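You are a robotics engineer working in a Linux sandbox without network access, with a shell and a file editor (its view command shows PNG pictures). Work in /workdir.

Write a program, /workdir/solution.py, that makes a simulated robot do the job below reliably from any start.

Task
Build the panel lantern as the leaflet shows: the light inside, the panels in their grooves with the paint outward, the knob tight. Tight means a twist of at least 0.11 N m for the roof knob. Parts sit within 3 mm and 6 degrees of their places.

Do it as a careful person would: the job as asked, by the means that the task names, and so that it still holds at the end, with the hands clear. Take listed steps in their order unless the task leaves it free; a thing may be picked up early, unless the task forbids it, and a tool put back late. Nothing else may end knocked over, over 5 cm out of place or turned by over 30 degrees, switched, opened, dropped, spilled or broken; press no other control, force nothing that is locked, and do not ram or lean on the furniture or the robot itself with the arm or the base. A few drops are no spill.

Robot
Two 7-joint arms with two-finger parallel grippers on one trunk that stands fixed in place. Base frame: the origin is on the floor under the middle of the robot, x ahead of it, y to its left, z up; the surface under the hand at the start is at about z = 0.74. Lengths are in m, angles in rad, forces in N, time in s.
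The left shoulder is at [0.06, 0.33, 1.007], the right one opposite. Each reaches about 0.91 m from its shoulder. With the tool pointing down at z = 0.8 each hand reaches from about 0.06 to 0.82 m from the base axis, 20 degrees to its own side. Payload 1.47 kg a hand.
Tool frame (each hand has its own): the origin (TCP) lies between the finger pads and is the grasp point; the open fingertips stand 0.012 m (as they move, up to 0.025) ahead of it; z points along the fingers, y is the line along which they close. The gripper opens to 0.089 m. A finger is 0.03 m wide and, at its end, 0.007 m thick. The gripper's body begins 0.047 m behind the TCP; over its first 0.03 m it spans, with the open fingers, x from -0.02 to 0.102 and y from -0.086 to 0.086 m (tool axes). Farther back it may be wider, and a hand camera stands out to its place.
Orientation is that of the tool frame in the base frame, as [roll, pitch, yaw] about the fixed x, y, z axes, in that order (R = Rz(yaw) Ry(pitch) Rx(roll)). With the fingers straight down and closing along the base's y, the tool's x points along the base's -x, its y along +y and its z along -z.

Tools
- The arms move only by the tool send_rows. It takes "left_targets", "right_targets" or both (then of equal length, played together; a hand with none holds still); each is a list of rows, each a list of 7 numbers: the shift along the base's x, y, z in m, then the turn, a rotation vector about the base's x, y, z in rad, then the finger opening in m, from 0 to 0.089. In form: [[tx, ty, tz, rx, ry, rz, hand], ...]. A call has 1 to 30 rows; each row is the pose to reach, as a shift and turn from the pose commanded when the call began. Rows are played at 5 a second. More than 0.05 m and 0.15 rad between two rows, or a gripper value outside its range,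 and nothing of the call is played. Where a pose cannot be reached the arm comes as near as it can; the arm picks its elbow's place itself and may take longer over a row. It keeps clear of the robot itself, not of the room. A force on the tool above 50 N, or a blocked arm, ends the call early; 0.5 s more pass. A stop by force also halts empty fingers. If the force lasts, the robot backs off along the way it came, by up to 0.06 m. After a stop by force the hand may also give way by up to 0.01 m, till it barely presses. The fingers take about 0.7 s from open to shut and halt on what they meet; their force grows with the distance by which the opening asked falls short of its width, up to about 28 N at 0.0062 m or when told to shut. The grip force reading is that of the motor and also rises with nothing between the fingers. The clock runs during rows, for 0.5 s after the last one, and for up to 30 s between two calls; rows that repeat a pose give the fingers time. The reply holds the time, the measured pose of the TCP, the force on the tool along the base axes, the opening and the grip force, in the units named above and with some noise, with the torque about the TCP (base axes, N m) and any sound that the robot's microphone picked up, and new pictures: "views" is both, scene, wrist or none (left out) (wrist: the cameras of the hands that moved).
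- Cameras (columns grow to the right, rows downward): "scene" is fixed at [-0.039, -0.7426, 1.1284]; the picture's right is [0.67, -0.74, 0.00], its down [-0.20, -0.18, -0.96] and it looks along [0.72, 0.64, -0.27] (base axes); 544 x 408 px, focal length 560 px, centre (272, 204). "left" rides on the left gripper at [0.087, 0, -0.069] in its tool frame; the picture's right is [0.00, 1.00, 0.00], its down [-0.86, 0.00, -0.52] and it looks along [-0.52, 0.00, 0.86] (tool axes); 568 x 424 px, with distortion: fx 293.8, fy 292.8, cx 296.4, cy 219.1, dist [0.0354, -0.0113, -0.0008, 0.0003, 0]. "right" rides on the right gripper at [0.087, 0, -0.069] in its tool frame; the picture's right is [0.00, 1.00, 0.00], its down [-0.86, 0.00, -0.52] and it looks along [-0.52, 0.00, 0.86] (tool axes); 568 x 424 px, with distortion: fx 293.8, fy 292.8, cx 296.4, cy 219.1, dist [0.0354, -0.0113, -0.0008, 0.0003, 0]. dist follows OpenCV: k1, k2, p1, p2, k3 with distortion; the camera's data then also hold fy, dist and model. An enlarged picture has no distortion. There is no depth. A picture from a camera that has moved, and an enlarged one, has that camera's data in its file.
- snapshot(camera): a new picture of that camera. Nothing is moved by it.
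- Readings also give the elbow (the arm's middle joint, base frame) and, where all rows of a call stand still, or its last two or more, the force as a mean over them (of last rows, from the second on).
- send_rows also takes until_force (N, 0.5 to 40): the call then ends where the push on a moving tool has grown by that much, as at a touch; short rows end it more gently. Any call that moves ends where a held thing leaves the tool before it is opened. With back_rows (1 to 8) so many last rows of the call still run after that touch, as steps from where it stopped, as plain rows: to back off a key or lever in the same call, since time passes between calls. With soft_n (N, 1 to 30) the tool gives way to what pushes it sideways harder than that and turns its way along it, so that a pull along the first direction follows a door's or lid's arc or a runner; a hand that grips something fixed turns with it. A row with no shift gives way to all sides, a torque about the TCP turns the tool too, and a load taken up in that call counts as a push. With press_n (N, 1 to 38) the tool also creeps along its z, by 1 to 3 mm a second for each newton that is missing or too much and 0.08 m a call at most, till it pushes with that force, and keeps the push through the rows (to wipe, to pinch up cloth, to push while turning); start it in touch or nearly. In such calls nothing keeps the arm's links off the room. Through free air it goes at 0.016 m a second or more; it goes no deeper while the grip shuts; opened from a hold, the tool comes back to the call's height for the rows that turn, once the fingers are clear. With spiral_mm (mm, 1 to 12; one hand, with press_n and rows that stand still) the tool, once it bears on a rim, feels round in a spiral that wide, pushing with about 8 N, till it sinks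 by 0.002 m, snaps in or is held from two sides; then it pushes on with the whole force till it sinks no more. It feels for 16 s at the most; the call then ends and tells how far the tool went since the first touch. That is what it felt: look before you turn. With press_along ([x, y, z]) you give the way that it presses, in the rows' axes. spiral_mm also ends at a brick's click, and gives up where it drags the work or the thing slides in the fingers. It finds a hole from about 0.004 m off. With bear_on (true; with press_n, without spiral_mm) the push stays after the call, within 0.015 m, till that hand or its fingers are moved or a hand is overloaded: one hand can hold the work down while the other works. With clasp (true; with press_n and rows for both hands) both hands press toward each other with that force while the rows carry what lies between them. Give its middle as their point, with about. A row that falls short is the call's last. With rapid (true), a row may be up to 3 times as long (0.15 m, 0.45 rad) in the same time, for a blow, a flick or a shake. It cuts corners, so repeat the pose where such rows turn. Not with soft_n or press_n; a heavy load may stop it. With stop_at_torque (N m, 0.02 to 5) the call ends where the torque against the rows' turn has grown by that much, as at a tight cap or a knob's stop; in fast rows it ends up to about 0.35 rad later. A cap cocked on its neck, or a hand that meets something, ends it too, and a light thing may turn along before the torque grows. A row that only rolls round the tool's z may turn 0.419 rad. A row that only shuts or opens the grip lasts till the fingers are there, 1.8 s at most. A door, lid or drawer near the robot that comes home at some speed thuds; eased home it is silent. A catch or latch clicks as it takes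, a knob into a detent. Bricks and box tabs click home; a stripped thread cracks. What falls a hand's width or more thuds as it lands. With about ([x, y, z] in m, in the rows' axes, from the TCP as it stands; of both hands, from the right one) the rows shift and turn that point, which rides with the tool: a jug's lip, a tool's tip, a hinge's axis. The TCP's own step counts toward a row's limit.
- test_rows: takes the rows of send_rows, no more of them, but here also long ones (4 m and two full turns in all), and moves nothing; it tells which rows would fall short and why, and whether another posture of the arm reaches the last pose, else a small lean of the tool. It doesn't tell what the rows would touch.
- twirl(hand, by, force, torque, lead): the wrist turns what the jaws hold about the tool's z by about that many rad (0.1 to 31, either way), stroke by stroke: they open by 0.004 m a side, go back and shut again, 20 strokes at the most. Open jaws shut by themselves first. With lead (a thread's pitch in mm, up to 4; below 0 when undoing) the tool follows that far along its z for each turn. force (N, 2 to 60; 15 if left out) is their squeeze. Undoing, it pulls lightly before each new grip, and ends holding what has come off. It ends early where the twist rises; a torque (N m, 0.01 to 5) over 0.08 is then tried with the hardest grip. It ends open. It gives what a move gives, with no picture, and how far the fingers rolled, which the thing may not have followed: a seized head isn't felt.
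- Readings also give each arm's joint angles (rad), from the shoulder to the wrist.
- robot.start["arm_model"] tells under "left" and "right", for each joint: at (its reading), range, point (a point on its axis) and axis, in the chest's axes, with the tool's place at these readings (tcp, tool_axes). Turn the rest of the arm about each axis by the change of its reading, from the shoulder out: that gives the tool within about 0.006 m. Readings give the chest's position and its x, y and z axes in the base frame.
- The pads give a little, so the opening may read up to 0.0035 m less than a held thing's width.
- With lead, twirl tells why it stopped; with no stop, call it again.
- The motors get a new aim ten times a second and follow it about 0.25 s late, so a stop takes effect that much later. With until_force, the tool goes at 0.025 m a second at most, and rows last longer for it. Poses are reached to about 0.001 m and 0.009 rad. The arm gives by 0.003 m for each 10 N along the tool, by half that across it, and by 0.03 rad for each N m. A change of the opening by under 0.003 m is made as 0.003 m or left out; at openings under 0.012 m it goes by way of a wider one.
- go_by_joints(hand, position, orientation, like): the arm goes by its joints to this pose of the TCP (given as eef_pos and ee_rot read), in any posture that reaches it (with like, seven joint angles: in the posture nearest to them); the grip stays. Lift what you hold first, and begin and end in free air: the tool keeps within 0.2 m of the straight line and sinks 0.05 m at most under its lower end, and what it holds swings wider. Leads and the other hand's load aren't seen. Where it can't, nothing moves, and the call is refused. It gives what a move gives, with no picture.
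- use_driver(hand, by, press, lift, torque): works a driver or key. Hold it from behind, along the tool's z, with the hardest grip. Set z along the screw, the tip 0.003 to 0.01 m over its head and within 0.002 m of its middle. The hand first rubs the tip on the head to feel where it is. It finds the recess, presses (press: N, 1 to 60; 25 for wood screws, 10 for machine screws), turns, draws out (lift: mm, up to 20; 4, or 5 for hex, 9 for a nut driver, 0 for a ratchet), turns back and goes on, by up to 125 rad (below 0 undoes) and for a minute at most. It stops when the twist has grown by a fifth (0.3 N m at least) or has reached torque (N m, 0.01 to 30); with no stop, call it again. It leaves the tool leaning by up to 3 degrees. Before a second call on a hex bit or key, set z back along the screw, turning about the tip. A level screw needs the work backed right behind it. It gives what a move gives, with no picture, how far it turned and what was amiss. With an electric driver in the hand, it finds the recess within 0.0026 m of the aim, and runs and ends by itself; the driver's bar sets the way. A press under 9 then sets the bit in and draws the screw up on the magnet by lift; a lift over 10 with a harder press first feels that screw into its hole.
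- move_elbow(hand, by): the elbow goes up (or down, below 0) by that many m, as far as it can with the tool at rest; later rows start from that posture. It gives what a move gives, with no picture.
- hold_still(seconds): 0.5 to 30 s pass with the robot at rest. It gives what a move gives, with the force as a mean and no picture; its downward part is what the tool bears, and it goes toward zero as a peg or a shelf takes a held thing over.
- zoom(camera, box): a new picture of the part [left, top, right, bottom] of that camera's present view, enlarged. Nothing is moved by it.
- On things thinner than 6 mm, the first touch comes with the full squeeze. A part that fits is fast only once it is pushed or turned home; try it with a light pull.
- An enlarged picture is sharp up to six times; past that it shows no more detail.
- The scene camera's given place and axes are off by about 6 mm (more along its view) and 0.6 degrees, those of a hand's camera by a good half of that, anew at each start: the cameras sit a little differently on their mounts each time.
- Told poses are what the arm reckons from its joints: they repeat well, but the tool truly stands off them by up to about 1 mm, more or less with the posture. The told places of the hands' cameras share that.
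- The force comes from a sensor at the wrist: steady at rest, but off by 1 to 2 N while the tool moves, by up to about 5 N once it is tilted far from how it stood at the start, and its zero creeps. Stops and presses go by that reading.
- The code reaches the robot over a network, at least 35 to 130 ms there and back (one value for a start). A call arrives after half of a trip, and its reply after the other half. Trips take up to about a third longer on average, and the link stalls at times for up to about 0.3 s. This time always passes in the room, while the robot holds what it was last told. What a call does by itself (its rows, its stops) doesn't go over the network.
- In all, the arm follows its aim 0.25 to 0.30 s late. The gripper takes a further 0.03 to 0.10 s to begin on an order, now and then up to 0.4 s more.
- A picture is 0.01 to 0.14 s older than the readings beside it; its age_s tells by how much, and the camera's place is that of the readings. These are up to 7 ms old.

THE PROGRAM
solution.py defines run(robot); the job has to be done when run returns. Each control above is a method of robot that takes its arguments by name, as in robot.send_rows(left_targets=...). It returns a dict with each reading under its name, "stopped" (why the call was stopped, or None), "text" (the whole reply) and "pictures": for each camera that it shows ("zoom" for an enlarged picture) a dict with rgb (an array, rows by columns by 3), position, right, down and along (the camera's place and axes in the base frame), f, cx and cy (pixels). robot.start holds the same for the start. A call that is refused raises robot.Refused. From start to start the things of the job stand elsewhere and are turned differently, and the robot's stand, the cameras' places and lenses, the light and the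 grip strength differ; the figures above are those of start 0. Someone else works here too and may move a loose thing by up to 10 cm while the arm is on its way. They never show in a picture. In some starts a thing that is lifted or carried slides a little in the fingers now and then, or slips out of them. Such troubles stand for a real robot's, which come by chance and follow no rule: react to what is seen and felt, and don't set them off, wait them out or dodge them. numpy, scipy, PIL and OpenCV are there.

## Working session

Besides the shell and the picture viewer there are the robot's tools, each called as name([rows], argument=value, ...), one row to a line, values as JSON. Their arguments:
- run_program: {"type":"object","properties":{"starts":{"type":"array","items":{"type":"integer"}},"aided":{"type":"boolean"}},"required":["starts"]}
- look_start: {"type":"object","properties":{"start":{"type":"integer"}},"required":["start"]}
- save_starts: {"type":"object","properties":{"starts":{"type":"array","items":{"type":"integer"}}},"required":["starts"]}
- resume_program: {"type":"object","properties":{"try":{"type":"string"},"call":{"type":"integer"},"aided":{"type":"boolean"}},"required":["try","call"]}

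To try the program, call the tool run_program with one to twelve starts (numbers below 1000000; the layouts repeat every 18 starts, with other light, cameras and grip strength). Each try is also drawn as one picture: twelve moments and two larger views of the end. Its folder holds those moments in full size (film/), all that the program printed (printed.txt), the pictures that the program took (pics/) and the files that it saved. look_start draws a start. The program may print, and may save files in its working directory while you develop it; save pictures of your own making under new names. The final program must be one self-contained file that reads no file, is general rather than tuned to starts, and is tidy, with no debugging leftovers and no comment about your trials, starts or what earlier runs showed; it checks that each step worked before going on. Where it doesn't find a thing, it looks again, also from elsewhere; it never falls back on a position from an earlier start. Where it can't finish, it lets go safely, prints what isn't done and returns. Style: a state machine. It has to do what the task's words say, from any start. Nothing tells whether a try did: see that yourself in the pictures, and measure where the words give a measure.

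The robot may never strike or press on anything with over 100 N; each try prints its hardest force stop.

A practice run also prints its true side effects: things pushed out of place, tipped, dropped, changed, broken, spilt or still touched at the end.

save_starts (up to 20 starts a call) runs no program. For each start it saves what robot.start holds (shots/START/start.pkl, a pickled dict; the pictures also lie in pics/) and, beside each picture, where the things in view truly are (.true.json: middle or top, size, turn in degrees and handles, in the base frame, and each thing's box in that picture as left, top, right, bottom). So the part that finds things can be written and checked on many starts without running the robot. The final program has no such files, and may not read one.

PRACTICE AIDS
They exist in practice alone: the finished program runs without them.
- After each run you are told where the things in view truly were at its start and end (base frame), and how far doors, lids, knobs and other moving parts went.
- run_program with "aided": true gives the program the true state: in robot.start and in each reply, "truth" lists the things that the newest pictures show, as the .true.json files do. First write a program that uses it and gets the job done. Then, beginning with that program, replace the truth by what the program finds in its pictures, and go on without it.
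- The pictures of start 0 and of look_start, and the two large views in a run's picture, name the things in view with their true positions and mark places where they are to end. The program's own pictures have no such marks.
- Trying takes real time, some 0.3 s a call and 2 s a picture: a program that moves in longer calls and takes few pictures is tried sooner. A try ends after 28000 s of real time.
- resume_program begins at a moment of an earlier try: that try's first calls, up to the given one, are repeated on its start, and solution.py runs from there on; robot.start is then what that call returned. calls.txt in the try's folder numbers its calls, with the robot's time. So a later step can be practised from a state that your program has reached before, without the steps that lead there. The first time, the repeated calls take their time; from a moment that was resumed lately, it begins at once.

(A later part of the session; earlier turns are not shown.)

```bash
cd /workdir; cat src/30_vision.py
```

```text
# ---------------------------------------------------------------- pictures

def camera_pose(picture):
    m = pose(picture['position'])
    m[:3, :3] = Rotation.from_matrix(np.array([picture[k] for k in ('right', 'down', 'along')]).T).as_matrix()
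    return m


def ramp(value, zero, one):
    return np.clip((value - zero) / (one - zero), 0, 1)


def log_colours(rgb):
    """Per pixel: redness, blueness and brightness, as logarithms."""
    r, g, b = np.moveaxis(np.log(cv2.GaussianBlur(rgb, (0, 0), 0.8) + 3), 2, 0)
    return np.dstack([r - g, b - g, g])


class Shot:
    """A picture of a hand's camera, free of distortion."""

    def __init__(self, picture, arm):
        self.arm, self.tool, self.gap = arm, arm.pose, arm.gap
        self.told = camera_pose(picture)
        self.focal = picture['f']
        self.centre = np.array([picture['cx'], picture['cy']]) - 0.5
        rgb = picture['rgb']
        if 'dist' in picture:
            lens, pinhole = (np.array([[self.focal, 0, self.centre[0]], [0, fy, self.centre[1]], [0, 0, 1]])
                             for fy in (picture['fy'], self.focal))
            rgb = cv2.undistort(rgb, lens, np.array(picture['dist']), None, pinhole)
        self.rgb = rgb.astype(np.float32)
        self.size = np.array(rgb.shape[1::-1])

    @property
    def eye(self):
        return self.told @ self.arm.mount

    def project(self, points):
        local = carry(inverse(self.eye), points)
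        return local[..., :2] / np.maximum(local[..., 2:], 1e-4) * self.focal + self.centre

    def inside(self, pixels, margin=2):
        return ((pixels > margin) & (pixels < self.size - 1 - margin)).all(-1)

    def sees(self, points, things, grow=1.2 * MM):
        """Which points lie in the picture, with neither the fingers nor the things before them."""
        eye = self.eye[:3, 3]
        seen = self.inside(self.project(points), 8) & ~hidden_by(points, eye, self.tool, finger_boxes(self.gap), MM)
        for thing in things:
            seen &= ~hidden_by(points, eye, thing.pose, thing.shape.solids, grow)
        return seen

    @staticmethod
    def sample(image, pixels, how=cv2.INTER_LINEAR):
        return cv2.remap(image, pixels.astype(np.float32), None, how, borderMode=cv2.BORDER_REPLICATE)

    def table_colour(self):
        """The commonest colour where the table is."""
        pixels = self.project(grid(np.arange(0.5, 0.76, 0.005), np.arange(-0.45, 0.28, 0.005), TABLE_Z))
        colours = self.sample(log_colours(self.rgb), pixels)[self.inside(pixels)]
        return np.median(colours[colours[:, 0] <= np.median(colours[:, 0])], axis=0)

    def colours(self):
        """How well each pixel agrees with each named colour, from 0 to 1."""
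        red, blue, bright = np.moveaxis(log_colours(self.rgb) - self.arm.table_colour.astype(np.float32), 2, 0)
        warm, rosy = ramp(red, 0.1, 0.18), red + blue
        return {'table': ramp(red, 0.16, 0.1) * ramp(red, -0.16, -0.1) * ramp(bright, -1.7, -1.3),
                'wood': warm * ramp(rosy, 0.24, 0.17) * ramp(rosy, -0.3, -0.15) * ramp(bright, -1.5, -1.1),
                'brown': ramp(red, 0.18, 0.28) * ramp(rosy, 0.15, 0.22) * ramp(bright, -0.1, -0.35),
                'white': ramp(red, 0.05, 0.1) * ramp(red, 0.26, 0.2) * ramp(rosy, 0.1, 0.17) * ramp(bright, -0.9, -0.6),
                'gold': warm * ramp(rosy, -0.15, -0.4),
                'flame': ramp(red, 0.18, 0.26) * ramp(rosy, 0.15, 0.05)}

    def edge_planes(self, points, directions, reach):
        """Finds edges near the points: the planes through them and the eye, in the camera's frame."""
        pixels = self.project(points)
        along = self.project(points + directions * 1e-4) - pixels
        along /= np.maximum(np.linalg.norm(along, axis=1, keepdims=True), 1e-9)
        across = along[:, ::-1] * (1, -1)
        pixel_size = carry(inverse(self.eye), points)[:, 2] / self.focal
        width = np.clip(reach / pixel_size, 2, 40)[:, None]
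        offsets = np.arange(-np.ceil(width.max()) - 4, np.ceil(width.max()) + 4.1, 0.5)
        line = pixels[:, None] + offsets[:, None] * across[:, None]
        profile = sum(self.sample(self.rgb, line + k * along[:, None], cv2.INTER_CUBIC) for k in range(-2, 3)) / 5
        slope = 2 * np.linalg.norm(gaussian_filter1d(profile, 2, axis=1, order=1), axis=2)
        peaks = (slope >= np.roll(slope, 1, 1)) & (slope > np.roll(slope, -1, 1)) & (np.abs(offsets) <= width)
        merit = peaks * (slope > 2) * np.sqrt(slope) * np.exp(-0.7 * (offsets / width) ** 2)
        best, rows = np.clip(merit.argmax(1), 1, len(offsets) - 2), np.arange(len(points))
        before, at, after = (slope[rows, best + k] for k in (-1, 0, 1))
        shift = offsets[best] + 0.25 * np.clip((before - after) / np.minimum(before - 2 * at + after, -1e-6), -1, 1)
        rays = (pixels + shift[:, None] * across - self.centre) / self.focal
        normals = np.column_stack([across, -(across * rays).sum(1)])
        return normals / np.linalg.norm(normals, axis=1, keepdims=True), merit.max(1) > 0, pixel_size


def grid(xs, ys, z):
    x, y = np.meshgrid(xs, ys, indexing='ij')
    return np.dstack([x, y, np.full_like(x, z)])


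def visible_edges(shot, shape, m, things):
    """Points and directions, in the shape's frame, of the edges that the shot shows."""
    eye = carry(inverse(m), shot.eye[:3, 3])
    sight = eye - shape.edges[:, 0]
    sight /= np.linalg.norm(sight, axis=1, keepdims=True)
    facing = (shape.edges[:, 2:] * sight[:, None]).sum(2)
    grazed = (facing.min(1) > 0) & (shape.rounded | (facing.min(1) < 0.07))
    end_on = np.abs((shape.edges[:, 1] * sight).sum(1)) > 0.995
    edges = list(shape.edges[(facing.max(1) > 0.07) & ~grazed & ~end_on, :2])
    for radius, low, high in shape.drums:
        if np.hypot(*eye[:2]) > 2 * radius:
            for side in (1, -1):
                angle = np.arctan2(eye[1], eye[0]) + side * np.arccos(radius / np.hypot(*eye[:2]))
                edges += [((radius * np.cos(angle), radius * np.sin(angle), z), UP) for z in np.linspace(low, high, 5)]
    points, directions = np.array(edges).reshape(-1, 2, 3).transpose(1, 0, 2)
    seen = shot.sees(carry(m, points), things) & ~hidden_by(points, eye, np.eye(4), shape.solids, -1.2 * MM)
    return points[seen], directions[seen]


Fit = collections.namedtuple('Fit', 'pose share count')


def freedom(x, y, z, roll, pitch, yaw):
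    """How far a thing may be from a guess along and about its own axes, from mm and degrees."""
    return np.array([x * MM, y * MM, z * MM, roll * DEG, pitch * DEG, yaw * DEG])


ON_TABLE = freedom(10, 10, 1, 0, 0, 10)


def fit(shots, shape, guess, slack=ON_TABLE, things=(), reach=3 * MM, about=np.eye(4), mount_slack=None):
    """Moves a shape until its edges lie on those of the pictures; with mount_slack the camera's mount too.

    The slack counts along and round the axes of `about`, a pose in the shape's frame.
    The result tells which share of how many edge samples lie on an edge.
    """
    slack = np.concatenate([slack, np.zeros(6) if mount_slack is None else mount_slack])
    if not shape.period:
        slack[5] = 0
    if shape in (LIGHT, KNOB) and slack[3] == 0:
        slack[2] = 0
    arm, mount = shots[0].arm, shots[0].arm.mount
    change, m = np.zeros(12), guess
    reaches = [reach] + list(np.geomspace(reach, 0.7 * MM, 2 + int(np.log2(max(reach / MM, 1)) * 1.5))) + [0.7 * MM]
    for reach in reaches:
        found, count = [], 0
        for shot in shots:
            points, directions = visible_edges(shot, shape, m, things)
            count += len(points)
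            if len(points):
                planes, ok, pixel = shot.edge_planes(carry(m, points), directions @ m[:3, :3].T, reach)
                found.append((shot, carry(inverse(about), points[ok]), planes[ok], pixel[ok]))
        if sum(len(points) for _, points, _, _ in found) < 6:
            return Fit(guess, 0.0, count)
        pixel = np.concatenate([f[3] for f in found])
        scale = np.maximum(0.3 * reach, 0.4 * pixel)
        for _ in range(5):
            misses, slopes = [], []
            for shot, points, planes, _ in found:
                to_camera = inverse(shot.eye) @ m @ about
                seen, own = carry(to_camera, points), planes @ to_camera[:3, :3]
                misses.append((planes * seen).sum(1))
                slopes.append(np.hstack([own, np.cross(points, own), -planes, -np.cross(seen, planes)]))
            misses, slopes = np.concatenate(misses), np.concatenate(slopes) * slack
            weights = 1 / (4 * scale ** 2 + 4 * misses ** 2)
            change -= np.linalg.solve(slopes.T * weights @ slopes + np.eye(12), slopes.T * weights @ misses + change)
            step = change * slack
            m = guess @ about @ pose(step[:3], step[3:6]) @ inverse(about)
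            if mount_slack is not None:
                arm.mount = mount @ pose(step[6:9], step[9:])
    close = np.abs(misses) < np.maximum((0.35 if shape.period else 0.6) * MM, 0.9 * pixel)
    return Fit(m, float(close.sum() / count), count)


def best_fit(shots, shape, guesses, *limits):
    """Fits from one guess after the other till one is good; a later one has to be clearly better."""
    best = None
    for guess in guesses:
        result = fit(shots, shape, guess, *limits)
        if best is None or result.share * min(1, result.count / max(best.count, 1)) > best.share + 0.08:
            best = result
        if best.share > (0.9 if shape is PANEL else 0.8):
            break
    return best


def grooves_ahead(shot, m):
    """A post's pose, turned by quarters until its grooves are those that the shot shows from above."""
    steps = []
    for k in range(4):
        walls = grid(np.arange(6, 9.1, 0.5), [-3.5, -1.5, 1.5, 3.5], 104) * MM
        colours = np.log(shot.sample(shot.rgb, shot.project(carry(m @ upright(0, 0, 0, k * QUARTER), walls))) + 5)
        steps.append(np.abs(colours[:, ::2] - colours[:, 1::2]).mean())
    k = max(range(4), key=lambda k: min(steps[k], steps[(k + 1) % 4]))
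    if min(steps[k], steps[(k + 1) % 4]) < 1.6 * max(steps[k - 1], steps[k - 2]):
        raise Trouble('the grooves of a post are not seen')
    return m @ upright(0, 0, 0, k * QUARTER)


def search(shots, shape, low, high, yaws=None, most=4, more_probes=(), z=TABLE_Z, step=3 * MM):
    """Upright poses between two corners where the colours suit the shape, the best first, with their scores."""
    if yaws is None:
        yaws = np.arange(0, shape.period, 4 * DEG) if shape.period else [0.0]
    probes = shape.probes + list(more_probes)
    pad = int(max(np.hypot(*point[:2]) for _, point in probes) / step) + 2
    xs, ys = (a + step * np.arange(-pad, round((b - a) / step) + 1 + pad) for a, b in zip(low, high))
    maps = {}
    for colour, level in {(colour, point[2]) for colour, point in probes}:
        total = weight = 0
        for shot in shots:
            pixels = shot.project(grid(xs, ys, z + level))
            seen = shot.inside(pixels)
            total, weight = total + shot.sample(shot.colours[colour], pixels) * seen, weight + seen
        maps[colour, level] = ((total + 0.003) / (weight + 0.01)).astype(np.float32)
    scores = np.zeros((len(yaws), len(xs) - 2 * pad, len(ys) - 2 * pad), np.float32)
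    for score, yaw in zip(scores, yaws):
        sums, counts, turn = [0, 0], [0, 0], upright(0, 0, 0, yaw)
        for colour, point in probes:
            i, j = pad + np.round(carry(turn, point)[:2] / step).astype(int)
            around = colour == 'table'
            sums[around] = sums[around] + maps[colour, point[2]][i:i + score.shape[0], j:j + score.shape[1]]
            counts[around] += 1
        score[:] = sums[0] / counts[0] * (0.4 + 0.6 * sums[1] / counts[1] if counts[1] else 1)
    scores = gaussian_filter1d(gaussian_filter1d(scores, 0.7, axis=1), 0.7, axis=2)
    out, apart = [], int(0.5 * shape.radius / step) + 1
    for _ in range(most):
        k, i, j = np.unravel_index(scores.argmax(), scores.shape)
        out.append((upright(xs[i + pad], ys[j + pad], z, yaws[k]), float(scores[k, i, j])))
        scores[:, max(i - apart, 0):i + apart + 1, max(j - apart, 0):j + apart + 1] = 0
    return out
```

```bash
cd /workdir; cat src/40_arm.py src/50_bench.py
```

```text
# ---------------------------------------------------------------- arms

class Link:
    """The robot and its newest readings."""

    def __init__(self, robot):
        self.robot = robot
        self.readings = robot.start

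    def call(self, name, **arguments):
        try:
            reply = getattr(self.robot, name)(**arguments)
        except self.robot.Refused as refusal:
            raise Trouble(f'{name} was refused: {refusal}') from None
        if 'left_eef_pos' in reply:
            self.readings = reply
        return reply


Posture = collections.namedtuple('Posture', 'spare twist bend')


class Arm:
    OPEN = 0.089
    UPPER, FORE = 0.2977, 0.3512
    SPAN = 0.646            # shoulder to wrist, all but stretched
    TOOL = 0.2467           # wrist to TCP, along the tool
    CRANK = 0.076           # wrist to TCP, across the tool
    MOST_TWIST = 2.45       # of the last joint

    def __init__(self, link, side):
        self.link, self.side = link, side
        self.sign = 1 if side == 'left' else -1
        start = link.robot.start
        self.shoulder = np.add(start['chest position'], start['arm_model'][side]['point'][0])
        self.lens = {key: start['pictures'][side][key] for key in ('f', 'cx', 'cy')}
        self.picture_size = np.array(start['pictures'][side]['rgb'].shape[1::-1])
        self.camera = inverse(self.pose) @ camera_pose(start['pictures'][side])
        self.mount = np.eye(4)          # the camera's true pose in its told frame
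        self.calibrated = self.parked = False
        self.table_colour = None
        self.dice = np.random.default_rng(0)
        self.opening = self.OPEN
        self.aim = self.pose            # the commanded pose

    def reading(self, name):
        return np.array(self.link.readings[f'{self.side}_{name}'])

    @property
    def pose(self):
        m = pose(self.reading('eef_pos'))
        m[:3, :3] = Rotation.from_euler('xyz', self.reading('ee_rot')).as_matrix()
        return m

    @property
    def gap(self):
        return float(self.reading('finger_gap'))

    def bearing(self, place):
        return np.arctan2(place[1] - self.shoulder[1], place[0] - self.shoulder[0])

    def posture(self, m):
        """With the elbow on top: the reach left over, the last joint's twist and the wrist's downward bend."""
        line = m[:3, 3] - self.TOOL * m[:3, 2] - self.shoulder
        x, y, z = line @ m[:3, :3]
        wrist = line - self.CRANK * m[:3, :2] @ (x, y) / np.hypot(x, y)
        span, level = length(wrist), np.hypot(*wrist[:2])
        corner = np.arccos(np.clip((span ** 2 + self.FORE ** 2 - self.UPPER ** 2) / (2 * span * self.FORE), -1, 1))
        forearm_dip = corner + 0.22 - np.arctan2(wrist[2], level)
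        tool_dip = np.arctan2(-m[2, 2], m[:2, 2] @ wrist[:2] / level)
        return Posture(self.SPAN - span, np.arctan2(y, x), tool_dip - forearm_dip)

    def reaches(self, m, spare=0.0):
        posture = self.posture(m)
        return posture.spare >= spare and abs(posture.twist) <= self.MOST_TWIST

    @property
    def wound_up(self):
        """Whether the elbow or the wrist has wandered far from its usual posture."""
        joints = self.reading('joint angles')
        return np.abs(joints[[0, 2, 4]]).max() > 1.8 or joints[5] < 0

    def inward(self, m):
        way = (self.shoulder - m[:3, 3]) * (1, 1, 0)
        return way / length(way)

    def drawn_in(self, m, spare=0.008):
        """The pose, moved level toward the shoulder as far as the reach needs."""
        for step in np.arange(0, 0.3, 0.004):
            nearer = shifted(m, step * self.inward(m))
            if self.posture(nearer).spare >= spare:
                return nearer
        raise Trouble('a pose is out of reach')

    def line(self, a, b, step, turn_step=0.13):
        """Poses from a to b, turning the way round that the last joint allows."""
        first, last = tool_angles(a), tool_angles(b)
        for angles, m in ((first, a), (last, b)):
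            bearing = self.bearing(m[:3, 3])
            angles[0] = bearing + wrap(angles[0] - bearing)
        way = b[:3, 3] - a[:3, 3]
        count = int(max(1, np.ceil(length(way) / step - 0.01), np.ceil(length(last - first) / turn_step)))
        return [tool_pose(a[:3, 3] + way * k / count, *(first + (last - first) * k / count))
                for k in range(1, count + 1)]

    def play(self, path, opening=None, **options):
        """Goes through the poses; returns why it stopped early, or None."""
        if opening is not None:
            self.opening = float(np.clip(opening, 0, self.OPEN))
        while path:
            rows = []
            for m in path[:30]:
                turn = turn_between(self.aim, m)
                if rows and length(turn) > 2.8:
                    break
                rows.append([float(v) for v in (*(m[:3, 3] - self.aim[:3, 3]), *turn, self.opening)])
            reply = self.link.call('send_rows', **{f'{self.side}_targets': rows}, **options)
            asked, got = path[len(rows) - 1], self.pose
            astray = length((got - asked)[:3, 3]) > 2.5 * MM or length(turn_between(asked, got)) > 0.016
            self.aim = got if astray or reply['stopped'] else asked
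            if reply['stopped']:
                return reply['stopped']
            path = path[len(rows):]
        return None

    def path(self, goals, step):
        return [m for a, b in zip([self.aim, *goals], goals) for m in self.line(a, b, step)]

    def move(self, *goals, step=0.035):
        """Goes through free air by way of the goals and comes to rest."""
        stopped = self.play(self.path(goals, step) + [goals[-1]])
        if stopped or length(self.pose[:3, 3] - goals[-1][:3, 3]) > 4 * MM:
            raise Trouble(f'the {self.side} hand did not arrive: {stopped or "out of reach"}')

    def feel(self, *goals, force, step=5 * MM):
        """Goes slowly by way of the goals; tells whether a touch stopped it."""
        stopped = self.play(self.path(goals, step), until_force=force)
        if stopped and 'left the tool' in stopped:
            raise Trouble(f'the {self.side} hand lost what it held')
        return stopped is not None

    def home_in(self, goal, points, tolerance):
        """Brings points (in the tool frame) to where they are at the goal, seen from above.

        The arm takes poses only in steps of about 1 mm and half a degree, but tells them more finely.
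        So poses near the goal are tried until one is good.
        """
        middle, bias = pose(carry(goal, points).mean(0)), np.zeros(3)
        for attempt in range(16):
            miss = (carry(self.pose, points) - carry(goal, points)) * (1, 1, 0)
            if abs(self.pose[2, 3] - goal[2, 3]) < 1.2 * MM and np.abs(miss).max() < tolerance * (1 + attempt / 20):
                return
            bias += 0.4 * miss.mean(0) * (attempt > 0)
            lean = pose(turn=self.dice.uniform(-0.35, 0.35, 3) * DEG * (attempt > 0))
            near = shifted(middle @ lean @ inverse(middle) @ goal, -bias)
            self.move(shifted(near, self.dice.uniform((-1, -1, 1), (1, 1, 2)) * MM), near)

    def set_fingers(self, opening):
        self.play([self.aim], opening)

    def unwind(self, goal):
        """Goes to the goal by the joints, into the posture with the elbow on top."""
        bearing = self.bearing(goal[:3, 3])
        like = [-self.sign * bearing, 0.1, 0, 1.8, 0, 1.3, self.sign * wrap(tool_angles(goal)[0] - bearing)]
        self.link.call('go_by_joints', hand=self.side, position=goal[:3, 3].tolist(), like=[float(v) for v in like],
                       orientation=Rotation.from_matrix(goal[:3, :3]).as_euler('xyz').tolist())
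        self.aim = self.pose

    def snapshot(self):
        return Shot(self.link.call('snapshot', camera=self.side)['pictures'][self.side], self)

    def zoom(self, points, margin=10):
        """An enlarged picture that holds the points."""
        local = carry(inverse(self.pose @ self.camera @ self.mount), points)
        pixels = local[:, :2] / np.maximum(local[:, 2:], 0.01) * self.lens['f'] + (self.lens['cx'], self.lens['cy'])
        low, high = (np.clip(p, 0, self.picture_size) for p in (pixels.min(0) - margin, pixels.max(0) + margin))
        size = self.picture_size * max(((high - low) / self.picture_size).max(), 0.2)
        low = np.clip((low + high - size) / 2, 0, self.picture_size - size)
        reply = self.link.call('zoom', camera=self.side, box=[int(v) for v in (*low, *(low + size))])
        return Shot(reply['pictures']['zoom'], self)

    def looking_at(self, point, heading, tilt, distance):
        """The tool pose that has the point in the middle of the picture, or above it where the wrist bends no further."""
        eye = point - distance * (tool_pose(point, heading, tilt) @ self.camera)[:3, 2]
        for less in np.arange(0, 26, 5) * DEG:
            m = tool_pose(point, heading, tilt - less)
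            m = shifted(m, eye - (m @ self.camera)[:3, 3])
            if self.posture(m).bend > 0.2:
                break
        return m

# ---------------------------------------------------------------- the bench

class Bench:
    """Where everything is, and how much room is left between the things."""

    def __init__(self):
        loose = [Thing(shape, np.eye(4)) for shape in (BASE, ROOF, PANEL_BLOCK, POST_BLOCK, LIGHT, KNOB, LEAFLET)]
        self.base, self.roof, self.panel_block, self.post_block, self.light, self.knob, self.leaflet = loose
        self.posts = [Thing(POST, m, self.post_block) for m in POST_HOLES]
        self.panels = [Thing(PANEL, m, self.panel_block) for m in PANEL_SLOTS]
        self.all = loose + self.posts + self.panels
        self.lost = set(loose)
        self.table = None       # its outline

    def things(self, but=()):
        """All whose place is known."""
        return [t for t in self.all if t not in self.lost and t.carrier not in self.lost and t not in but]

    def room(self, points, but=(), most=0.03):
        """The least distance from the points to any thing, up to `most`."""
        least = most
        for thing in self.things(but):
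            m, solids = thing.pose, thing.shape.solids
            local = carry(inverse(m), points)
            near = ((local > solids[:, 0].min(0) - most) & (local < solids[:, 1].max(0) + most)).all(1)
            if near.any():
                least = min(least, distance_to(points[near], m, solids).min())
        return least

    def free_height(self):
        """Above it nothing stands but the leaflet."""
        tops = [t.points[:, 2].max() for t in self.things([self.leaflet]) if not isinstance(t.carrier, Arm)]
        return max(tops + [TABLE_Z + 0.125]) + 0.018

    def inside_table(self, points):
        return min(cv2.pointPolygonTest(self.table, (float(x), float(y)), True) for x, y in points[:, :2])

    def outline_table(self, shots):
        plane = grid(np.arange(0.3, 0.95, 0.003), np.arange(-0.7, 0.5, 0.003), TABLE_Z)
        green = 0
        for shot in shots:
            pixels = shot.project(plane)
            green = green | (shot.sample(shot.colours['table'], pixels) > 0.7) & shot.inside(pixels)
        green = cv2.morphologyEx(green.astype(np.uint8), cv2.MORPH_OPEN, np.ones((9, 9)))
        count, patches, stats, _ = cv2.connectedComponentsWithStats(green)
        if count < 2:
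            raise Trouble('the table is not seen')
        largest = patches == 1 + stats[1:, cv2.CC_STAT_AREA].argmax()
        self.table = cv2.convexHull(plane[largest][:, :2].astype(np.float32))

    def refit(self, shots, thing, slack=ON_TABLE, reach=3 * MM, about=np.eye(4), share=0.6):
        """Corrects a thing's pose by the pictures; tells whether they show it there."""
        leans = (0, 1.4, -1.4, 2.8, -2.8, 4.2, -4.2) if thing.shape is PANEL else [0]      # its edges lie close together
        guesses = [thing.pose @ pose(turn=(lean * DEG, 0, 0)) for lean in leans]
        result = best_fit(shots, thing.shape, guesses, slack, self.things([thing]), reach, about)
        if result.share >= share and result.count >= 12:
            thing.pose = result.pose
            return True
        return False

    def find(self, shots, thing, low=(0.4, -0.6), high=(0.9, 0.36)):
        """Looks for a loose thing between two corners; tells whether it was found."""
        shape, before, options = thing.shape, thing.pose, []
        self.lost.discard(thing)
        riders = [t for t in self.all if t.carrier is thing]
        if thing is self.leaflet:
            options = [(score, m) for m, score in
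                       search(shots, shape, (0.7, -0.3), (0.95, 0.3), np.arange(-20, 21, 2) * DEG, 1) if score > 0.4]
        else:
            probes = [(colour, np.round(carry(t.local, p), 3)) for t in riders for colour, p in t.shape.probes]
            for m, score in search(shots, shape, low, high, most=5, more_probes=probes):
                if shape.period:
                    m = m @ upright(0, 0, 0, -shape.period * round(wrap(yaw_of(m) - yaw_of(before)) / shape.period))
                thing.pose = m
                if score < 0.3 or self.room(thing.points, riders + [thing, self.leaflet]) < -0.009:
                    continue
                for reach in (3 * MM, 7 * MM):
                    result = fit(shots, shape, m, ON_TABLE, self.things([thing]), reach)
                    if result.share >= 0.6 and result.count >= 0.25 * len(shape.edges) and score * result.share > 0.3:
                        options.append((score * result.share, result.pose))
        thing.pose = max(options, key=lambda option: option[0])[1] if options else before
        if not options:
            self.lost.add(thing)
        return bool(options)
```

```bash
cd /workdir; cat src/60_plan.py
```

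```text
# ---------------------------------------------------------------- planning

class Move:
    """A part on its way to a seat: a pose in the frame of `host`, or on the table if that is None."""

    def __init__(self, part, arm, grasp, host, seat, entry):
        self.part, self.arm, self.grasp, self.host, self.seat, self.entry = part, arm, grasp, host, seat, entry
        self.tries = 0
        self.gauged = False                 # whether a touch has told how far the part hangs down
        self.goal = None                    # the tool's pose once the part is seated

    @property
    def target(self):
        return self.host.pose @ self.seat if self.host else self.seat


class Planner:
    def __init__(self, bench, arms):
        self.bench, self.arms = bench, arms

    def roomy(self, arm, m, body):
        """The pose, drawn toward the shoulder until it is in reach and the body is clear of the leaflet."""
        m, leaflet = arm.drawn_in(m), self.bench.leaflet
        while leaflet not in self.bench.lost and distance_to(
                carry(m, body[::3]), leaflet.pose, leaflet.shape.solids).min() < 0.012:
            m = shifted(m, 0.006 * arm.inward(m))
        return m

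    def way_up(self, arm, m, body):
        """Poses that lead from m up until the body (points in the tool frame) is above all things."""
        rise = self.bench.free_height() - carry(m, body)[:, 2].min()
        if rise <= 0:
            return []
        return [arm.drawn_in(shifted(m, UP * h), 0.003) for h in np.linspace(0, rise, int(rise / 0.03) + 2)[1:]]

    def route(self, arm, goal, body):
        """Two lists of poses from where the hand is to the goal: up and across above all things, then down."""
        up, down = self.way_up(arm, arm.aim, body), self.way_up(arm, goal, body)[::-1] + [goal]
        across = arm.line(([arm.aim] + up)[-1], down[0], 0.035)
        return up + [self.roomy(arm, m, body) for m in across[:-1]] + down[:1], down[1:]

    def vantage(self, arm, point, turn=0.0, tilt=30 * DEG, distance=0.22):
        """A pose above all things from which the camera sees the point."""
        m, body = arm.looking_at(point, arm.bearing(point) + turn, tilt, distance), hand_skin(arm.opening)
        return self.roomy(arm, shifted(m, UP * max(0, self.bench.free_height() - carry(m, body)[:, 2].min())), body)

    @staticmethod
    def strain(arm, m, rise):
        """How awkward it is for the arm to work between a pose and `rise` above it."""
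        low, high = arm.posture(m), arm.posture(shifted(m, UP * rise))
        spare = min(low.spare, high.spare)
        if spare < 0.004 or abs(low.twist) > arm.MOST_TWIST or low.bend < 0.05 or m[2, 2] > -0.5:
            return np.inf
        return 0.06 * low.twist ** 2 + 15 * max(0, 0.03 - spare) + 3 * max(0, 0.3 - low.bend)

    def is_clear(self, arm, part, grasp, m, entry):
        """Whether hand and part have room at a tool pose and on the way up from it."""
        hand = np.concatenate([hand_skin(grasp.opening), skin(finger_boxes(grasp.width))])
        load = carry(inverse(grasp.tool), part.shape.skin)
        if carry(m, hand)[:, 2].min() < TABLE_Z + 0.5 * MM:
            return False
        for tool in [m] + self.way_up(arm, m, np.concatenate([hand, load])):
            if self.bench.room(carry(tool, hand), [part]) < 2 * MM:
                return False
            if tool[2, 3] - m[2, 3] > entry + 0.014 and self.bench.room(carry(tool, load), [part]) < 2 * MM:
                return False
        return True

    def best_move(self, part, choices, host, seats, entry):
        """The easiest way to take the part to one of the seats, or None."""
        options, turns = [], np.arange(0, 2 * np.pi - 0.01, part.shape.period or 30 * DEG)
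        for arm, grasp in itertools.product(self.arms, choices):
            pick = self.strain(arm, part.pose @ grasp.tool, 0.025) + grasp.cost
            if pick == np.inf:
                continue
            for (rank, seat), turn in itertools.product(enumerate(seats), turns):
                move = Move(part, arm, grasp, host, seat @ upright(0, 0, 0, turn), entry)
                cost = pick + self.strain(arm, move.target @ grasp.tool, entry + 0.012) + 0.1 * rank
                if cost < np.inf:
                    options.append((cost, move))
        can_pick = functools.cache(lambda arm, k: self.is_clear(
            arm, part, choices[k], part.pose @ choices[k].tool, 0.016))
        for _, move in sorted(options, key=lambda option: option[0]):
            index = next(k for k, grasp in enumerate(choices) if grasp is move.grasp)
            if can_pick(move.arm, index) and self.is_clear(move.arm, part, move.grasp, move.target @ move.grasp.tool, entry):
                return move
        return None

    def move_aside(self, part, keep_off=np.zeros((0, 3))):
        """A move that leaves the part upright where it is easy to take, away from the points to keep off."""
        bench = self.bench
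        if part.shape is PANEL:
            taken = [t.local[:3, 3] for t in bench.panels if t.carrier is bench.panel_block]
            slots = [m for m in PANEL_SLOTS if all(length(m[:3, 3] - place) > 0.02 for place in taken)]
            slots.sort(key=lambda m: length((bench.panel_block.pose @ m)[:2, 3]))
            seats = [m @ upright(0, 0, 0, turn) for m in slots[:2] for turn in (0, np.pi)]
            return self.best_move(part, FOR_MOVING[PANEL], bench.panel_block, seats, 14 * MM)
        spots = []
        for place in grid(np.arange(0.42, 0.72, 0.02), np.arange(-0.5, 0.34, 0.02), TABLE_Z).reshape(-1, 3):
            room = min([bench.room(place[None] + 0.01 * UP, [part], 0.2)] + [np.hypot(*(keep_off - place).T[:2]).min(initial=1)])
            near = min(length((place - arm.shoulder)[:2]) for arm in self.arms) < 0.63
            if near and room > part.shape.radius + 0.03 and bench.inside_table(place[None]) > part.shape.radius + 0.025:
                spots.append((length(place - part.place) + 4 * max(0, part.shape.radius + 0.06 - room), place))
        seats = [upright(*place, turn) for _, place in sorted(spots, key=lambda spot: spot[0])[:5]
                 for turn in (np.arange(4) * QUARTER if part.shape is POST else [0])]
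        return self.best_move(part, FOR_MOVING[part.shape], None, seats, 0.0)

    def base_spare(self, m):
        """The reach left over for building on a base at this pose."""
        panel_arm = min(self.arms, key=lambda arm: length(self.bench.panel_block.place - arm.shoulder))
        top = m[2, 3] + 0.215
        spares = [arm.posture(tool_pose((*m[:2, 3], top - 0.02), 0)).spare for arm in self.arms]
        return min(spares + [panel_arm.posture(tool_pose((*(m @ seat)[:2, 3], top), 0)).spare for seat in PANEL_SEATS])

    def base_path(self):
        """The shortest way to slide the base to where both arms can build on it, as places 1 cm apart."""
        bench, step = self.bench, 0.005
        base, small = bench.base, [bench.light, bench.knob]
        movable = [t for t in bench.all if t is base or t.carrier is base or t in small]
        outline = carry(base.pose, skin(boxes((-64, 64, -64, 64, 10, 10)), 10 * MM))
        corners = carry(base.pose, np.array([(*c, 0) for c in rectangle(64, 64)]) * MM)
        queue, done = [(0.0, [(0, 0)])], set()
        while queue:
            cost, path = heapq.heappop(queue)
            if path[-1] in done or cost > 0.4:
                continue
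            done.add(path[-1])
            by = np.array([*path[-1], 0]) * step
            room = bench.room(outline + by, movable)
            if len(path) > 1 and (room < 0.002 or bench.inside_table(corners + by) < 0.003):
                continue
            if room > 0.012 and self.base_spare(shifted(base.pose, by)) > 0.016:
                return [base.place + np.array([*cell, 0]) * step for cell in path]
            for i, j in itertools.product((-1, 0, 1), repeat=2):
                further = step * np.hypot(i, j) * (1 + 150 * max(0, 0.014 - room))
                heapq.heappush(queue, (cost + further, path + [(path[-1][0] + i, path[-1][1] + j)]))
        raise Trouble('there is no room to bring the base within reach')
```

```bash
cd /workdir; cat src/70_job.py
```

```text
# ---------------------------------------------------------------- the job

State = enum.Enum('State', 'SURVEY ARRANGE DRAG CHOOSE PICK ALIGN INSERT GAUGE SCREW RELEASE CHECK RECOVER FINISH END')
Step = collections.namedtuple('Step', 'name parts host seat')

STANDING = freedom(1.5, 1.5, 0.5, 1, 1, 3)          # a part in a block or in the lantern
HELD = {LIGHT: freedom(2, 1.5, 0.2, 0.3, 0.5, 0), POST: freedom(3, 1.5, 1, 0.5, 3, 0.6),
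        PANEL: freedom(2, 1.5, 0.3, 0.5, 0.7, 0.5), ROOF: freedom(2, 1.5, 1, 1, 2, 3), KNOB: freedom(2, 1.5, 0.2, 0.3, 0.5, 0)}
TOLERANCE = {LIGHT: 0.35 * MM, POST: 0.25 * MM, PANEL: 0.25 * MM, ROOF: 1 * MM, KNOB: 0.4 * MM}
SEARCH = [(0, 0), (0, 0), (1.8, 0), (-1.8, 0), (0, 1.8), (0, -1.8), (3.2, 1), (-3.2, -1), (2, -2), (-2, 2), (4.5, 0), (-4.5, 0)]


class Job:
    MOST_TROUBLES = 14

    def __init__(self, robot):
        self.link = Link(robot)
        self.arms = [Arm(self.link, 'left'), Arm(self.link, 'right')]
        self.bench = bench = Bench()
        self.planner = Planner(bench, self.arms)
        self.steps = ([Step('the light', [bench.light], bench.base, LIGHT_SEAT)]
                      + [Step(f'post {k + 1}', bench.posts, bench.base, m) for k, m in enumerate(POST_SEATS)]
                      + [Step(f'panel {k + 1}', bench.panels, bench.base, m) for k, m in enumerate(PANEL_SEATS)]
                      + [Step('the roof', [bench.roof], bench.base, ROOF_SEAT),
                         Step('the knob', [bench.knob], bench.roof, KNOB_SEAT)])
        self.state = State.SURVEY
        self.move = None
        self.troubles = 0

    def run(self):
        while self.state is not State.END:
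            try:
                self.state = getattr(self, self.state.name.lower())()
            except Trouble as trouble:
                print(f'{self.state.name}: {trouble}')
                self.troubles += 1
                self.state = State.RECOVER if self.troubles <= self.MOST_TROUBLES else State.FINISH

    # ------------------------------------------------------------ getting about

    def body(self, arm):
        """Points of the hand and of what it holds, in the tool frame."""
        held = [carry(t.local, t.shape.skin) for t in self.bench.all if t.carrier is arm]
        return np.concatenate([hand_skin(arm.opening)] + held)

    def travel(self, arm, goal):
        across, down = self.planner.route(arm, goal, self.body(arm))
        arm.parked = False
        arm.move(*across)
        if down and arm.feel(*down, force=6):
            raise Trouble(f'the {arm.side} hand met something on its way down')

    def unwind(self, arm):
        """Lifts the hand well above all things and sets the arm's joints back there."""
        arm.play(arm.path(self.planner.way_up(arm, arm.aim, self.body(arm)), 0.035))
        heading = arm.bearing(arm.aim[:3, 3])
        high = tool_pose(arm.shoulder + (0.36 * np.cos(heading), 0.36 * np.sin(heading), 0.08), heading, 10 * DEG)
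        arm.play(arm.path([shifted(arm.aim, high[:3, 3] - arm.aim[:3, 3])], 0.035))
        arm.unwind(high)
        arm.parked = False

    def park(self, arm):
        if not arm.parked:
            if arm.wound_up:
                self.unwind(arm)
            self.travel(arm, tool_pose((0.38, arm.sign * 0.42, 1.08), 0, 30 * DEG))
            arm.parked = True

    def take_turn(self, arm):
        """Gets the other arm out of the way, and this one into shape."""
        self.park(self.arms[arm is self.arms[0]])
        if arm.wound_up and not self.move:
            self.unwind(arm)
        return arm

    def nearest_arm(self, thing):
        return self.take_turn(min(self.arms, key=lambda arm: length(thing.place - arm.shoulder)))

    # ------------------------------------------------------------ looking

    def overview(self, ahead=0.0, aside=0.0):
        """One picture from each hand, high above the table."""
        shots = []
        for arm in sorted(self.arms, key=lambda arm: arm.parked):
            view = arm.drawn_in(tool_pose((0.51 + ahead, arm.sign * (0.19 + aside) - 0.06, 1.11), 0, 30 * DEG))
            if arm.table_colour is None:
                arm.unwind(view)
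            else:
                self.travel(arm, view)
            shots.append(arm.snapshot())
            if arm.table_colour is None:
                arm.table_colour = shots[-1].table_colour()
        return shots

    def calibrate(self, arm, overview):
        """Finds how the camera sits on the hand, from several views of the base."""
        bench, base, shots = self.bench, self.bench.base, []
        arm.mount = np.eye(4)
        if not bench.find([overview], base) and base.carrier is None and not self.arms[1].calibrated:
            raise Trouble('the base is not seen')
        self.take_turn(arm)
        for turn, tilt, distance in ((0, 30, 0.24), (50, 35, 0.22), (90, 5, 0.24), (-45, 30, 0.32), (-90, 10, 0.24)):
            self.travel(arm, self.planner.vantage(arm, base.place, turn * DEG, tilt * DEG, distance))
            shots.append(arm.zoom(base.points, 20))
            result = fit(shots, BASE, upright(*base.place[:2], TABLE_Z, yaw_of(base.pose)), freedom(10, 10, 0, 0, 0, 10),
                         bench.things([base]), 8 * MM,
                         mount_slack=freedom(3, 3, 4, 0.6, 0.6, 0.6))
            if result.share < 0.65:
                raise Trouble(f'the {arm.side} camera does not show the base where it should be')
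            base.pose = result.pose
        arm.calibrated = True

    def survey(self):
        bench = self.bench
        for ahead, aside in ((0, 0), (0.07, 0.06), (-0.05, 0.14)):
            shots = self.overview(ahead, aside)
            for shot in shots[::-1]:
                if not shot.arm.calibrated:
                    self.calibrate(shot.arm, shot)
            if bench.table is None:
                bench.outline_table(shots)
            loose = [t for t in bench.all if t.carrier is None]
            for thing in loose:
                if thing not in bench.lost and thing is not bench.leaflet and not bench.refit(shots, thing, share=0.65):
                    bench.lost.add(thing)
            for thing in loose:
                if thing in bench.lost:
                    bench.find(shots, thing)
            if not bench.lost:
                return State.ALIGN if self.move else State.ARRANGE
        raise Trouble('not found: ' + ', '.join(t.shape.name for t in bench.lost))

    def study(self, part):
        """Looks at a part from near by: where it is, and how its grooves or its paint face."""
        bench, arm = self.bench, self.nearest_arm(part)
        holder = part.carrier or part
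        middle = carry(part.pose, (0, 0, 0.6 * part.shape.height))
        if part.shape is PANEL:
            middle += 0.07 * part.pose[:3, 1] * np.sign(part.pose[:3, 1] @ arm.inward(part.pose))
        self.travel(arm, self.planner.vantage(arm, middle))
        if not bench.refit([arm.zoom(holder.points, 20)], holder, reach=5 * MM):
            raise Trouble(f'the {holder.shape.name} is not where it was')
        if part.shape is POST:
            shot = arm.zoom(carry(part.pose, skin(boxes((-14, 14, -14, 14, 70, 116)))))
            if not bench.refit([shot], part, STANDING):
                raise Trouble('a post is not where it was')
            part.pose = grooves_ahead(shot, part.pose)
        if part.shape is PANEL:
            shot = arm.zoom(part.points)
            if not bench.refit([shot], part, STANDING, 2 * MM):
                raise Trouble('a panel is not where it was')
            face = carry(part.pose, grid(np.arange(-30, 31, 3) * MM, [0.0], 0.0) + np.arange(60, 85, 3)[:, None] * MM * UP)
            painted = shot.sample(shot.colours['wood'], shot.project(face)).mean() < 0.5
            if painted != (carry(inverse(part.pose), shot.eye[:3, 3])[1] < 0):
                part.pose = part.pose @ upright(0, 0, 0, np.pi)

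    def look_at_held(self, shot):
        """Measures how the part sits in the fingers; it may have slid or swung."""
        move = self.move
        part, pads = move.part, move.grasp.pads
        slack, others = HELD[part.shape] * (1, 1, not move.gauged, 1, 1, 1), self.bench.things([part, move.host])
        slides = ([(0, 0, 0), (2, 0, 0), (-2, 0, 0)] + [(0, 0, swing) for swing in (3, -3, 6, -6, 10, -10)]
                  + [(0, down, 0) for down in np.arange(4, move.grasp.overlap / MM, 4)])
        guesses = (part.pose @ pads @ pose((0, aside * MM, -down * MM), (0, swing * DEG, 0)) @ inverse(pads)
                   for aside, down, swing in slides)
        result = best_fit([shot], part.shape, guesses, slack, others, (2 if part.shape is PANEL else 3.5) * MM, pads)
        if result.share < 0.5:
            raise Trouble(f'the {part.shape.name} is not seen in the fingers')
        move.gauged &= length(result.pose[:3, 3] - part.place) < 2 * MM
        part.pose = result.pose

    def look_at_seat(self, shot):
        """Measures where the part has to go."""
        move, bench = self.move, self.bench
        if move.host is None:
            return move.seat
        if not bench.refit([shot], move.host, freedom(3, 3, 0 if move.gauged else 0.7, 0, 0, 2), 5 * MM):
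            raise Trouble(f'the {move.host.shape.name} is not where it was')
        target = move.target
        if move.part.shape is PANEL and move.host is bench.base:
            grooves = []
            for side in (-1, 1):
                post = min(bench.posts, key=lambda t: length(t.place - carry(target, (side * 43 * MM, 0, 0))))
                bench.refit([shot], post, freedom(0.5, 0.5, 0.2, 0.4, 0.4, 1.5), 1.2 * MM)
                grooves.append(min(carry(post.pose, np.array([(6, 0, 104), (0, 6, 104)]) * MM),
                                   key=lambda p: length((p - target[:3, 3])[:2])))
            (x, y, _), (dx, dy, _) = np.mean(grooves, axis=0), grooves[1] - grooves[0]
            target = upright(x, y, target[2, 3], np.arctan2(dy, dx))
        return target

    # ------------------------------------------------------------ bringing the base within reach

    def arrange(self):
        bench, planner = self.bench, self.planner
        if planner.base_spare(bench.base.pose) > 0.006:
            return State.CHOOSE
        swept = np.concatenate([bench.base.points[::7] + place - bench.base.place for place in planner.base_path()])
        for thing in (bench.light, bench.knob):
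            if thing.carrier is None and distance_to(swept, thing.pose, thing.shape.solids).min() < 0.015:
                self.study(thing)
                self.move = planner.move_aside(thing, swept)
                if self.move is None:
                    raise Trouble(f'the {thing.shape.name} is in the way of the base')
                return State.PICK
        return State.DRAG

    def drag(self):
        """Slides the base by shut fingers in its recess."""
        bench, base, arm = self.bench, self.bench.base, self.nearest_arm(self.bench.base)
        path = self.planner.base_path()

        def in_recess(place, tilt):
            m = tool_pose(place + UP * (16 * MM + 9 * MM * np.sin(tilt)), arm.bearing(base.place), tilt)
            return shifted(m, -tip_ahead(0) * m[:3, 2])

        tilt = next((t for t in (0, 10 * DEG, 20 * DEG) if arm.reaches(shifted(in_recess(base.place, t), 0.04 * UP), 0.004)),
                    30 * DEG)
        arm.opening = 0.0
        self.travel(arm, shifted(in_recess(base.place, tilt), 0.04 * UP))
        if not bench.refit([arm.zoom(base.points, 20)], base):
            raise Trouble('the base is not where it was')
        floor = in_recess(base.place, tilt)
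        arm.move(shifted(floor, 0.012 * UP))
        if not arm.feel(shifted(floor, -4 * MM * UP), force=4, step=2 * MM) or arm.pose[2, 3] > floor[2, 3] + 3 * MM:
            raise Trouble('the fingers did not find the recess')
        start, way = shifted(arm.aim, 2 * MM * UP), path[-1] - path[0]
        places = path + [path[-1] + 7 * MM * way / length(way)]
        if arm.play([shifted(start, place - path[0]) for place in places], until_force=10):
            raise Trouble('the base does not slide')
        arm.move(shifted(arm.aim, 0.04 * UP - 4 * MM * way / length(way)))
        base.pose = shifted(base.pose, way)
        self.travel(arm, self.planner.vantage(arm, base.place))
        if not bench.find([arm.snapshot()], base, base.place[:2] - 0.03, base.place[:2] + 0.03):
            raise Trouble('the base is not seen after sliding it')
        return State.ARRANGE

    # ------------------------------------------------------------ one part after the other

    def choose(self):
        if not self.steps:
            return State.FINISH
        step = self.steps[0]
        part = min((t for t in step.parts if t.carrier is not step.host),
                   key=lambda t: min(length(t.place - arm.shoulder) for arm in self.arms))
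        self.study(part)
        self.move = (self.planner.best_move(part, FOR_BUILDING[part.shape], step.host, [step.seat], ENTRY[part.shape])
                     or self.planner.move_aside(part))
        if self.move is None:
            raise Trouble(f'there is no way to take the {part.shape.name}')
        return State.PICK

    def pick(self):
        move = self.move
        part, grasp, arm = move.part, move.grasp, self.take_turn(move.arm)
        arm.opening = grasp.opening
        self.travel(arm, arm.drawn_in(shifted(part.pose @ grasp.tool, 0.04 * UP), 0.003))
        shot = arm.zoom(part.points, 40 if part.carrier else 10)
        if part.carrier:
            self.bench.refit([shot], part.carrier, freedom(3, 3, 0, 0, 0, 1), 4 * MM)
        if not self.bench.refit([shot], part, *((STANDING, 2 * MM) if part.carrier else (ON_TABLE, 4 * MM))):
            raise Trouble(f'the {part.shape.name} is not where it was')
        goal = part.pose @ grasp.tool
        if arm.feel(shifted(goal, 0.03 * UP), goal, force=6):
            raise Trouble(f'the fingers met something on the way to the {part.shape.name}')
        arm.set_fingers(0)
        if not -4.5 * MM < arm.gap - grasp.width < 2 * MM or arm.gap < 0.4 * MM:
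            raise Trouble(f'the {part.shape.name} is not between the fingers')
        part.carrier, part.local = arm, inverse(grasp.tool)
        arm.move(shifted(arm.aim, 0.022 * UP), step=8 * MM)
        return State.ALIGN

    def align(self):
        """Brings the part just above its seat, by pictures that show both."""
        move = self.move
        part, arm = move.part, self.take_turn(move.arm)
        foot = part.shape.skin[part.shape.skin[:, 2] == 0]
        tolerance = TOLERANCE[part.shape] if move.host else 2 * MM
        hover, way_down = shifted(move.target @ inverse(part.local), (move.entry + 4 * MM) * UP), []
        if length((hover - arm.aim)[:3, 3]) > 0.015:
            across, way_down = self.planner.route(arm, hover, self.body(arm))
            arm.parked = False
            arm.move(*across)
        for _ in range(4):
            around = carry(move.target, skin(boxes((-40, 40, -40, 40, 0, 0))) + move.entry * UP)
            shot = arm.zoom(np.concatenate([part.points, around]))
            self.look_at_held(shot)
            move.goal = self.look_at_seat(shot) @ inverse(part.local)
            search = tolerance * np.array([*SEARCH[move.tries], 0]) @ upright(0, 0, 0, tool_angles(move.goal)[0])[:3, :3].T
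            hover = shifted(move.goal, (move.entry + 3 * MM) * UP + search)
            off = carry(hover @ part.local, foot) - carry(part.pose, foot)
            inside = off[:, 2].min() > 6 * MM and np.abs(off[:, :2]).max() < 2 * MM
            if inside or np.abs(off[:, :2]).max() < 1.4 * tolerance and np.abs(off[:, 2]).max() < 2 * MM:
                break
            if way_down:
                way_down = [m for m in self.planner.way_up(arm, hover, self.body(arm))[::-1] if m[2, 3] < arm.aim[2, 3]]
                if arm.feel(*way_down, shifted(hover, 2 * MM * UP), force=4):
                    return State.GAUGE
                way_down = []
            else:
                arm.home_in(hover, carry(part.local, foot), tolerance)
        return State.SCREW if move.host is self.bench.roof else State.INSERT

    def height_left(self):
        return self.move.arm.pose[2, 3] - self.move.goal[2, 3]

    def at_height(self, height):
        """The pose straight above or below the present one that leaves the part so high over its seat."""
        return shifted(self.move.arm.aim, (height - self.height_left()) * UP)

    def insert(self):
        move, arm = self.move, self.move.arm
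        touched = self.height_left() > move.entry and arm.feel(self.at_height(move.entry - 4 * MM), force=3, step=MM)
        if not touched:
            touched = arm.feel(self.at_height(-4 * MM), force=6, step=3 * MM)
        move.left = self.height_left()
        if touched and self.height_left() < (min(0.4 * move.entry, 3.5 * MM) if move.host else 0.02):
            return State.RELEASE
        move.tries += 1
        if move.tries == len(SEARCH):
            raise Trouble(f'the {move.part.shape.name} does not go in')
        if not move.gauged or abs(self.height_left() - move.entry) > 1.5 * MM:
            return State.GAUGE
        arm.move(self.at_height(move.entry + 3 * MM))
        return State.ALIGN

    def gauge(self):
        """Touches down beside the seat, which tells how far the part hangs below the fingers."""
        move, arm = self.move, self.move.arm
        above = self.at_height(max(self.height_left(), move.entry) + 8 * MM)
        beside = 7.5 * MM * above[:3, 1]
        arm.move(above, shifted(above, beside), step=0.015)
        if not arm.feel(self.at_height(move.entry - 5 * MM), force=3, step=2 * MM):
            raise Trouble(f'the {move.part.shape.name} does not touch down where it should')
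        lower = (self.height_left() - move.entry) * UP
        move.part.pose, move.goal = shifted(move.part.pose, -lower), shifted(move.goal, lower)
        move.gauged = True
        above = self.at_height(move.entry + 4 * MM)
        arm.move(above, shifted(above, -beside))
        return State.ALIGN

    def screw(self):
        self.troubles = 99
        raise Trouble('not written')

    def release(self):
        move = self.move
        part, arm = move.part, move.arm
        if part.shape is POST and move.host is self.bench.base:
            outward = move.target[:3, :3] @ (-1, -1, 0)
            arm.move(shifted(arm.aim, 0.8 * MM * outward + 0.5 * MM * UP))
        part.ride_with(move.host)
        arm.set_fingers(move.grasp.width + 0.014)
        arm.move(shifted(arm.aim, 0.025 * UP), step=0.012)
        return State.CHECK

    def check(self):
        """Sees that the part has stayed in its seat."""
        move, bench, arm = self.move, self.bench, self.move.arm
        part, self.move = move.part, None
        part.local = move.seat
        self.travel(arm, self.planner.vantage(arm, carry(part.pose, (0, 0, part.shape.height)), distance=0.18))
        shot = arm.zoom(np.concatenate([part.points, (move.host or part).points]))
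        if move.host:
            bench.refit([shot], move.host)
        if not bench.refit([shot], part, STANDING):
            raise Trouble(f'the {part.shape.name} is not seen in its place')
        if move.host is self.steps[0].host and part in self.steps[0].parts:
            self.steps.pop(0)
        return State.ARRANGE

    def recover(self):
        move = self.move
        if move and move.part.carrier is move.arm:
            if move.arm.gap < move.grasp.width - 3.6 * MM:
                return State.FINISH
        else:
            self.move = None
        return State.SURVEY if self.troubles < 4 else State.FINISH

    def finish(self):
        for arm in self.arms:
            self.park(arm)
        print('Not done: ' + ', '.join(step.name for step in self.steps) if self.steps else 'The lantern is built.')
        return State.END


def run(robot):
    Job(robot).run()
```

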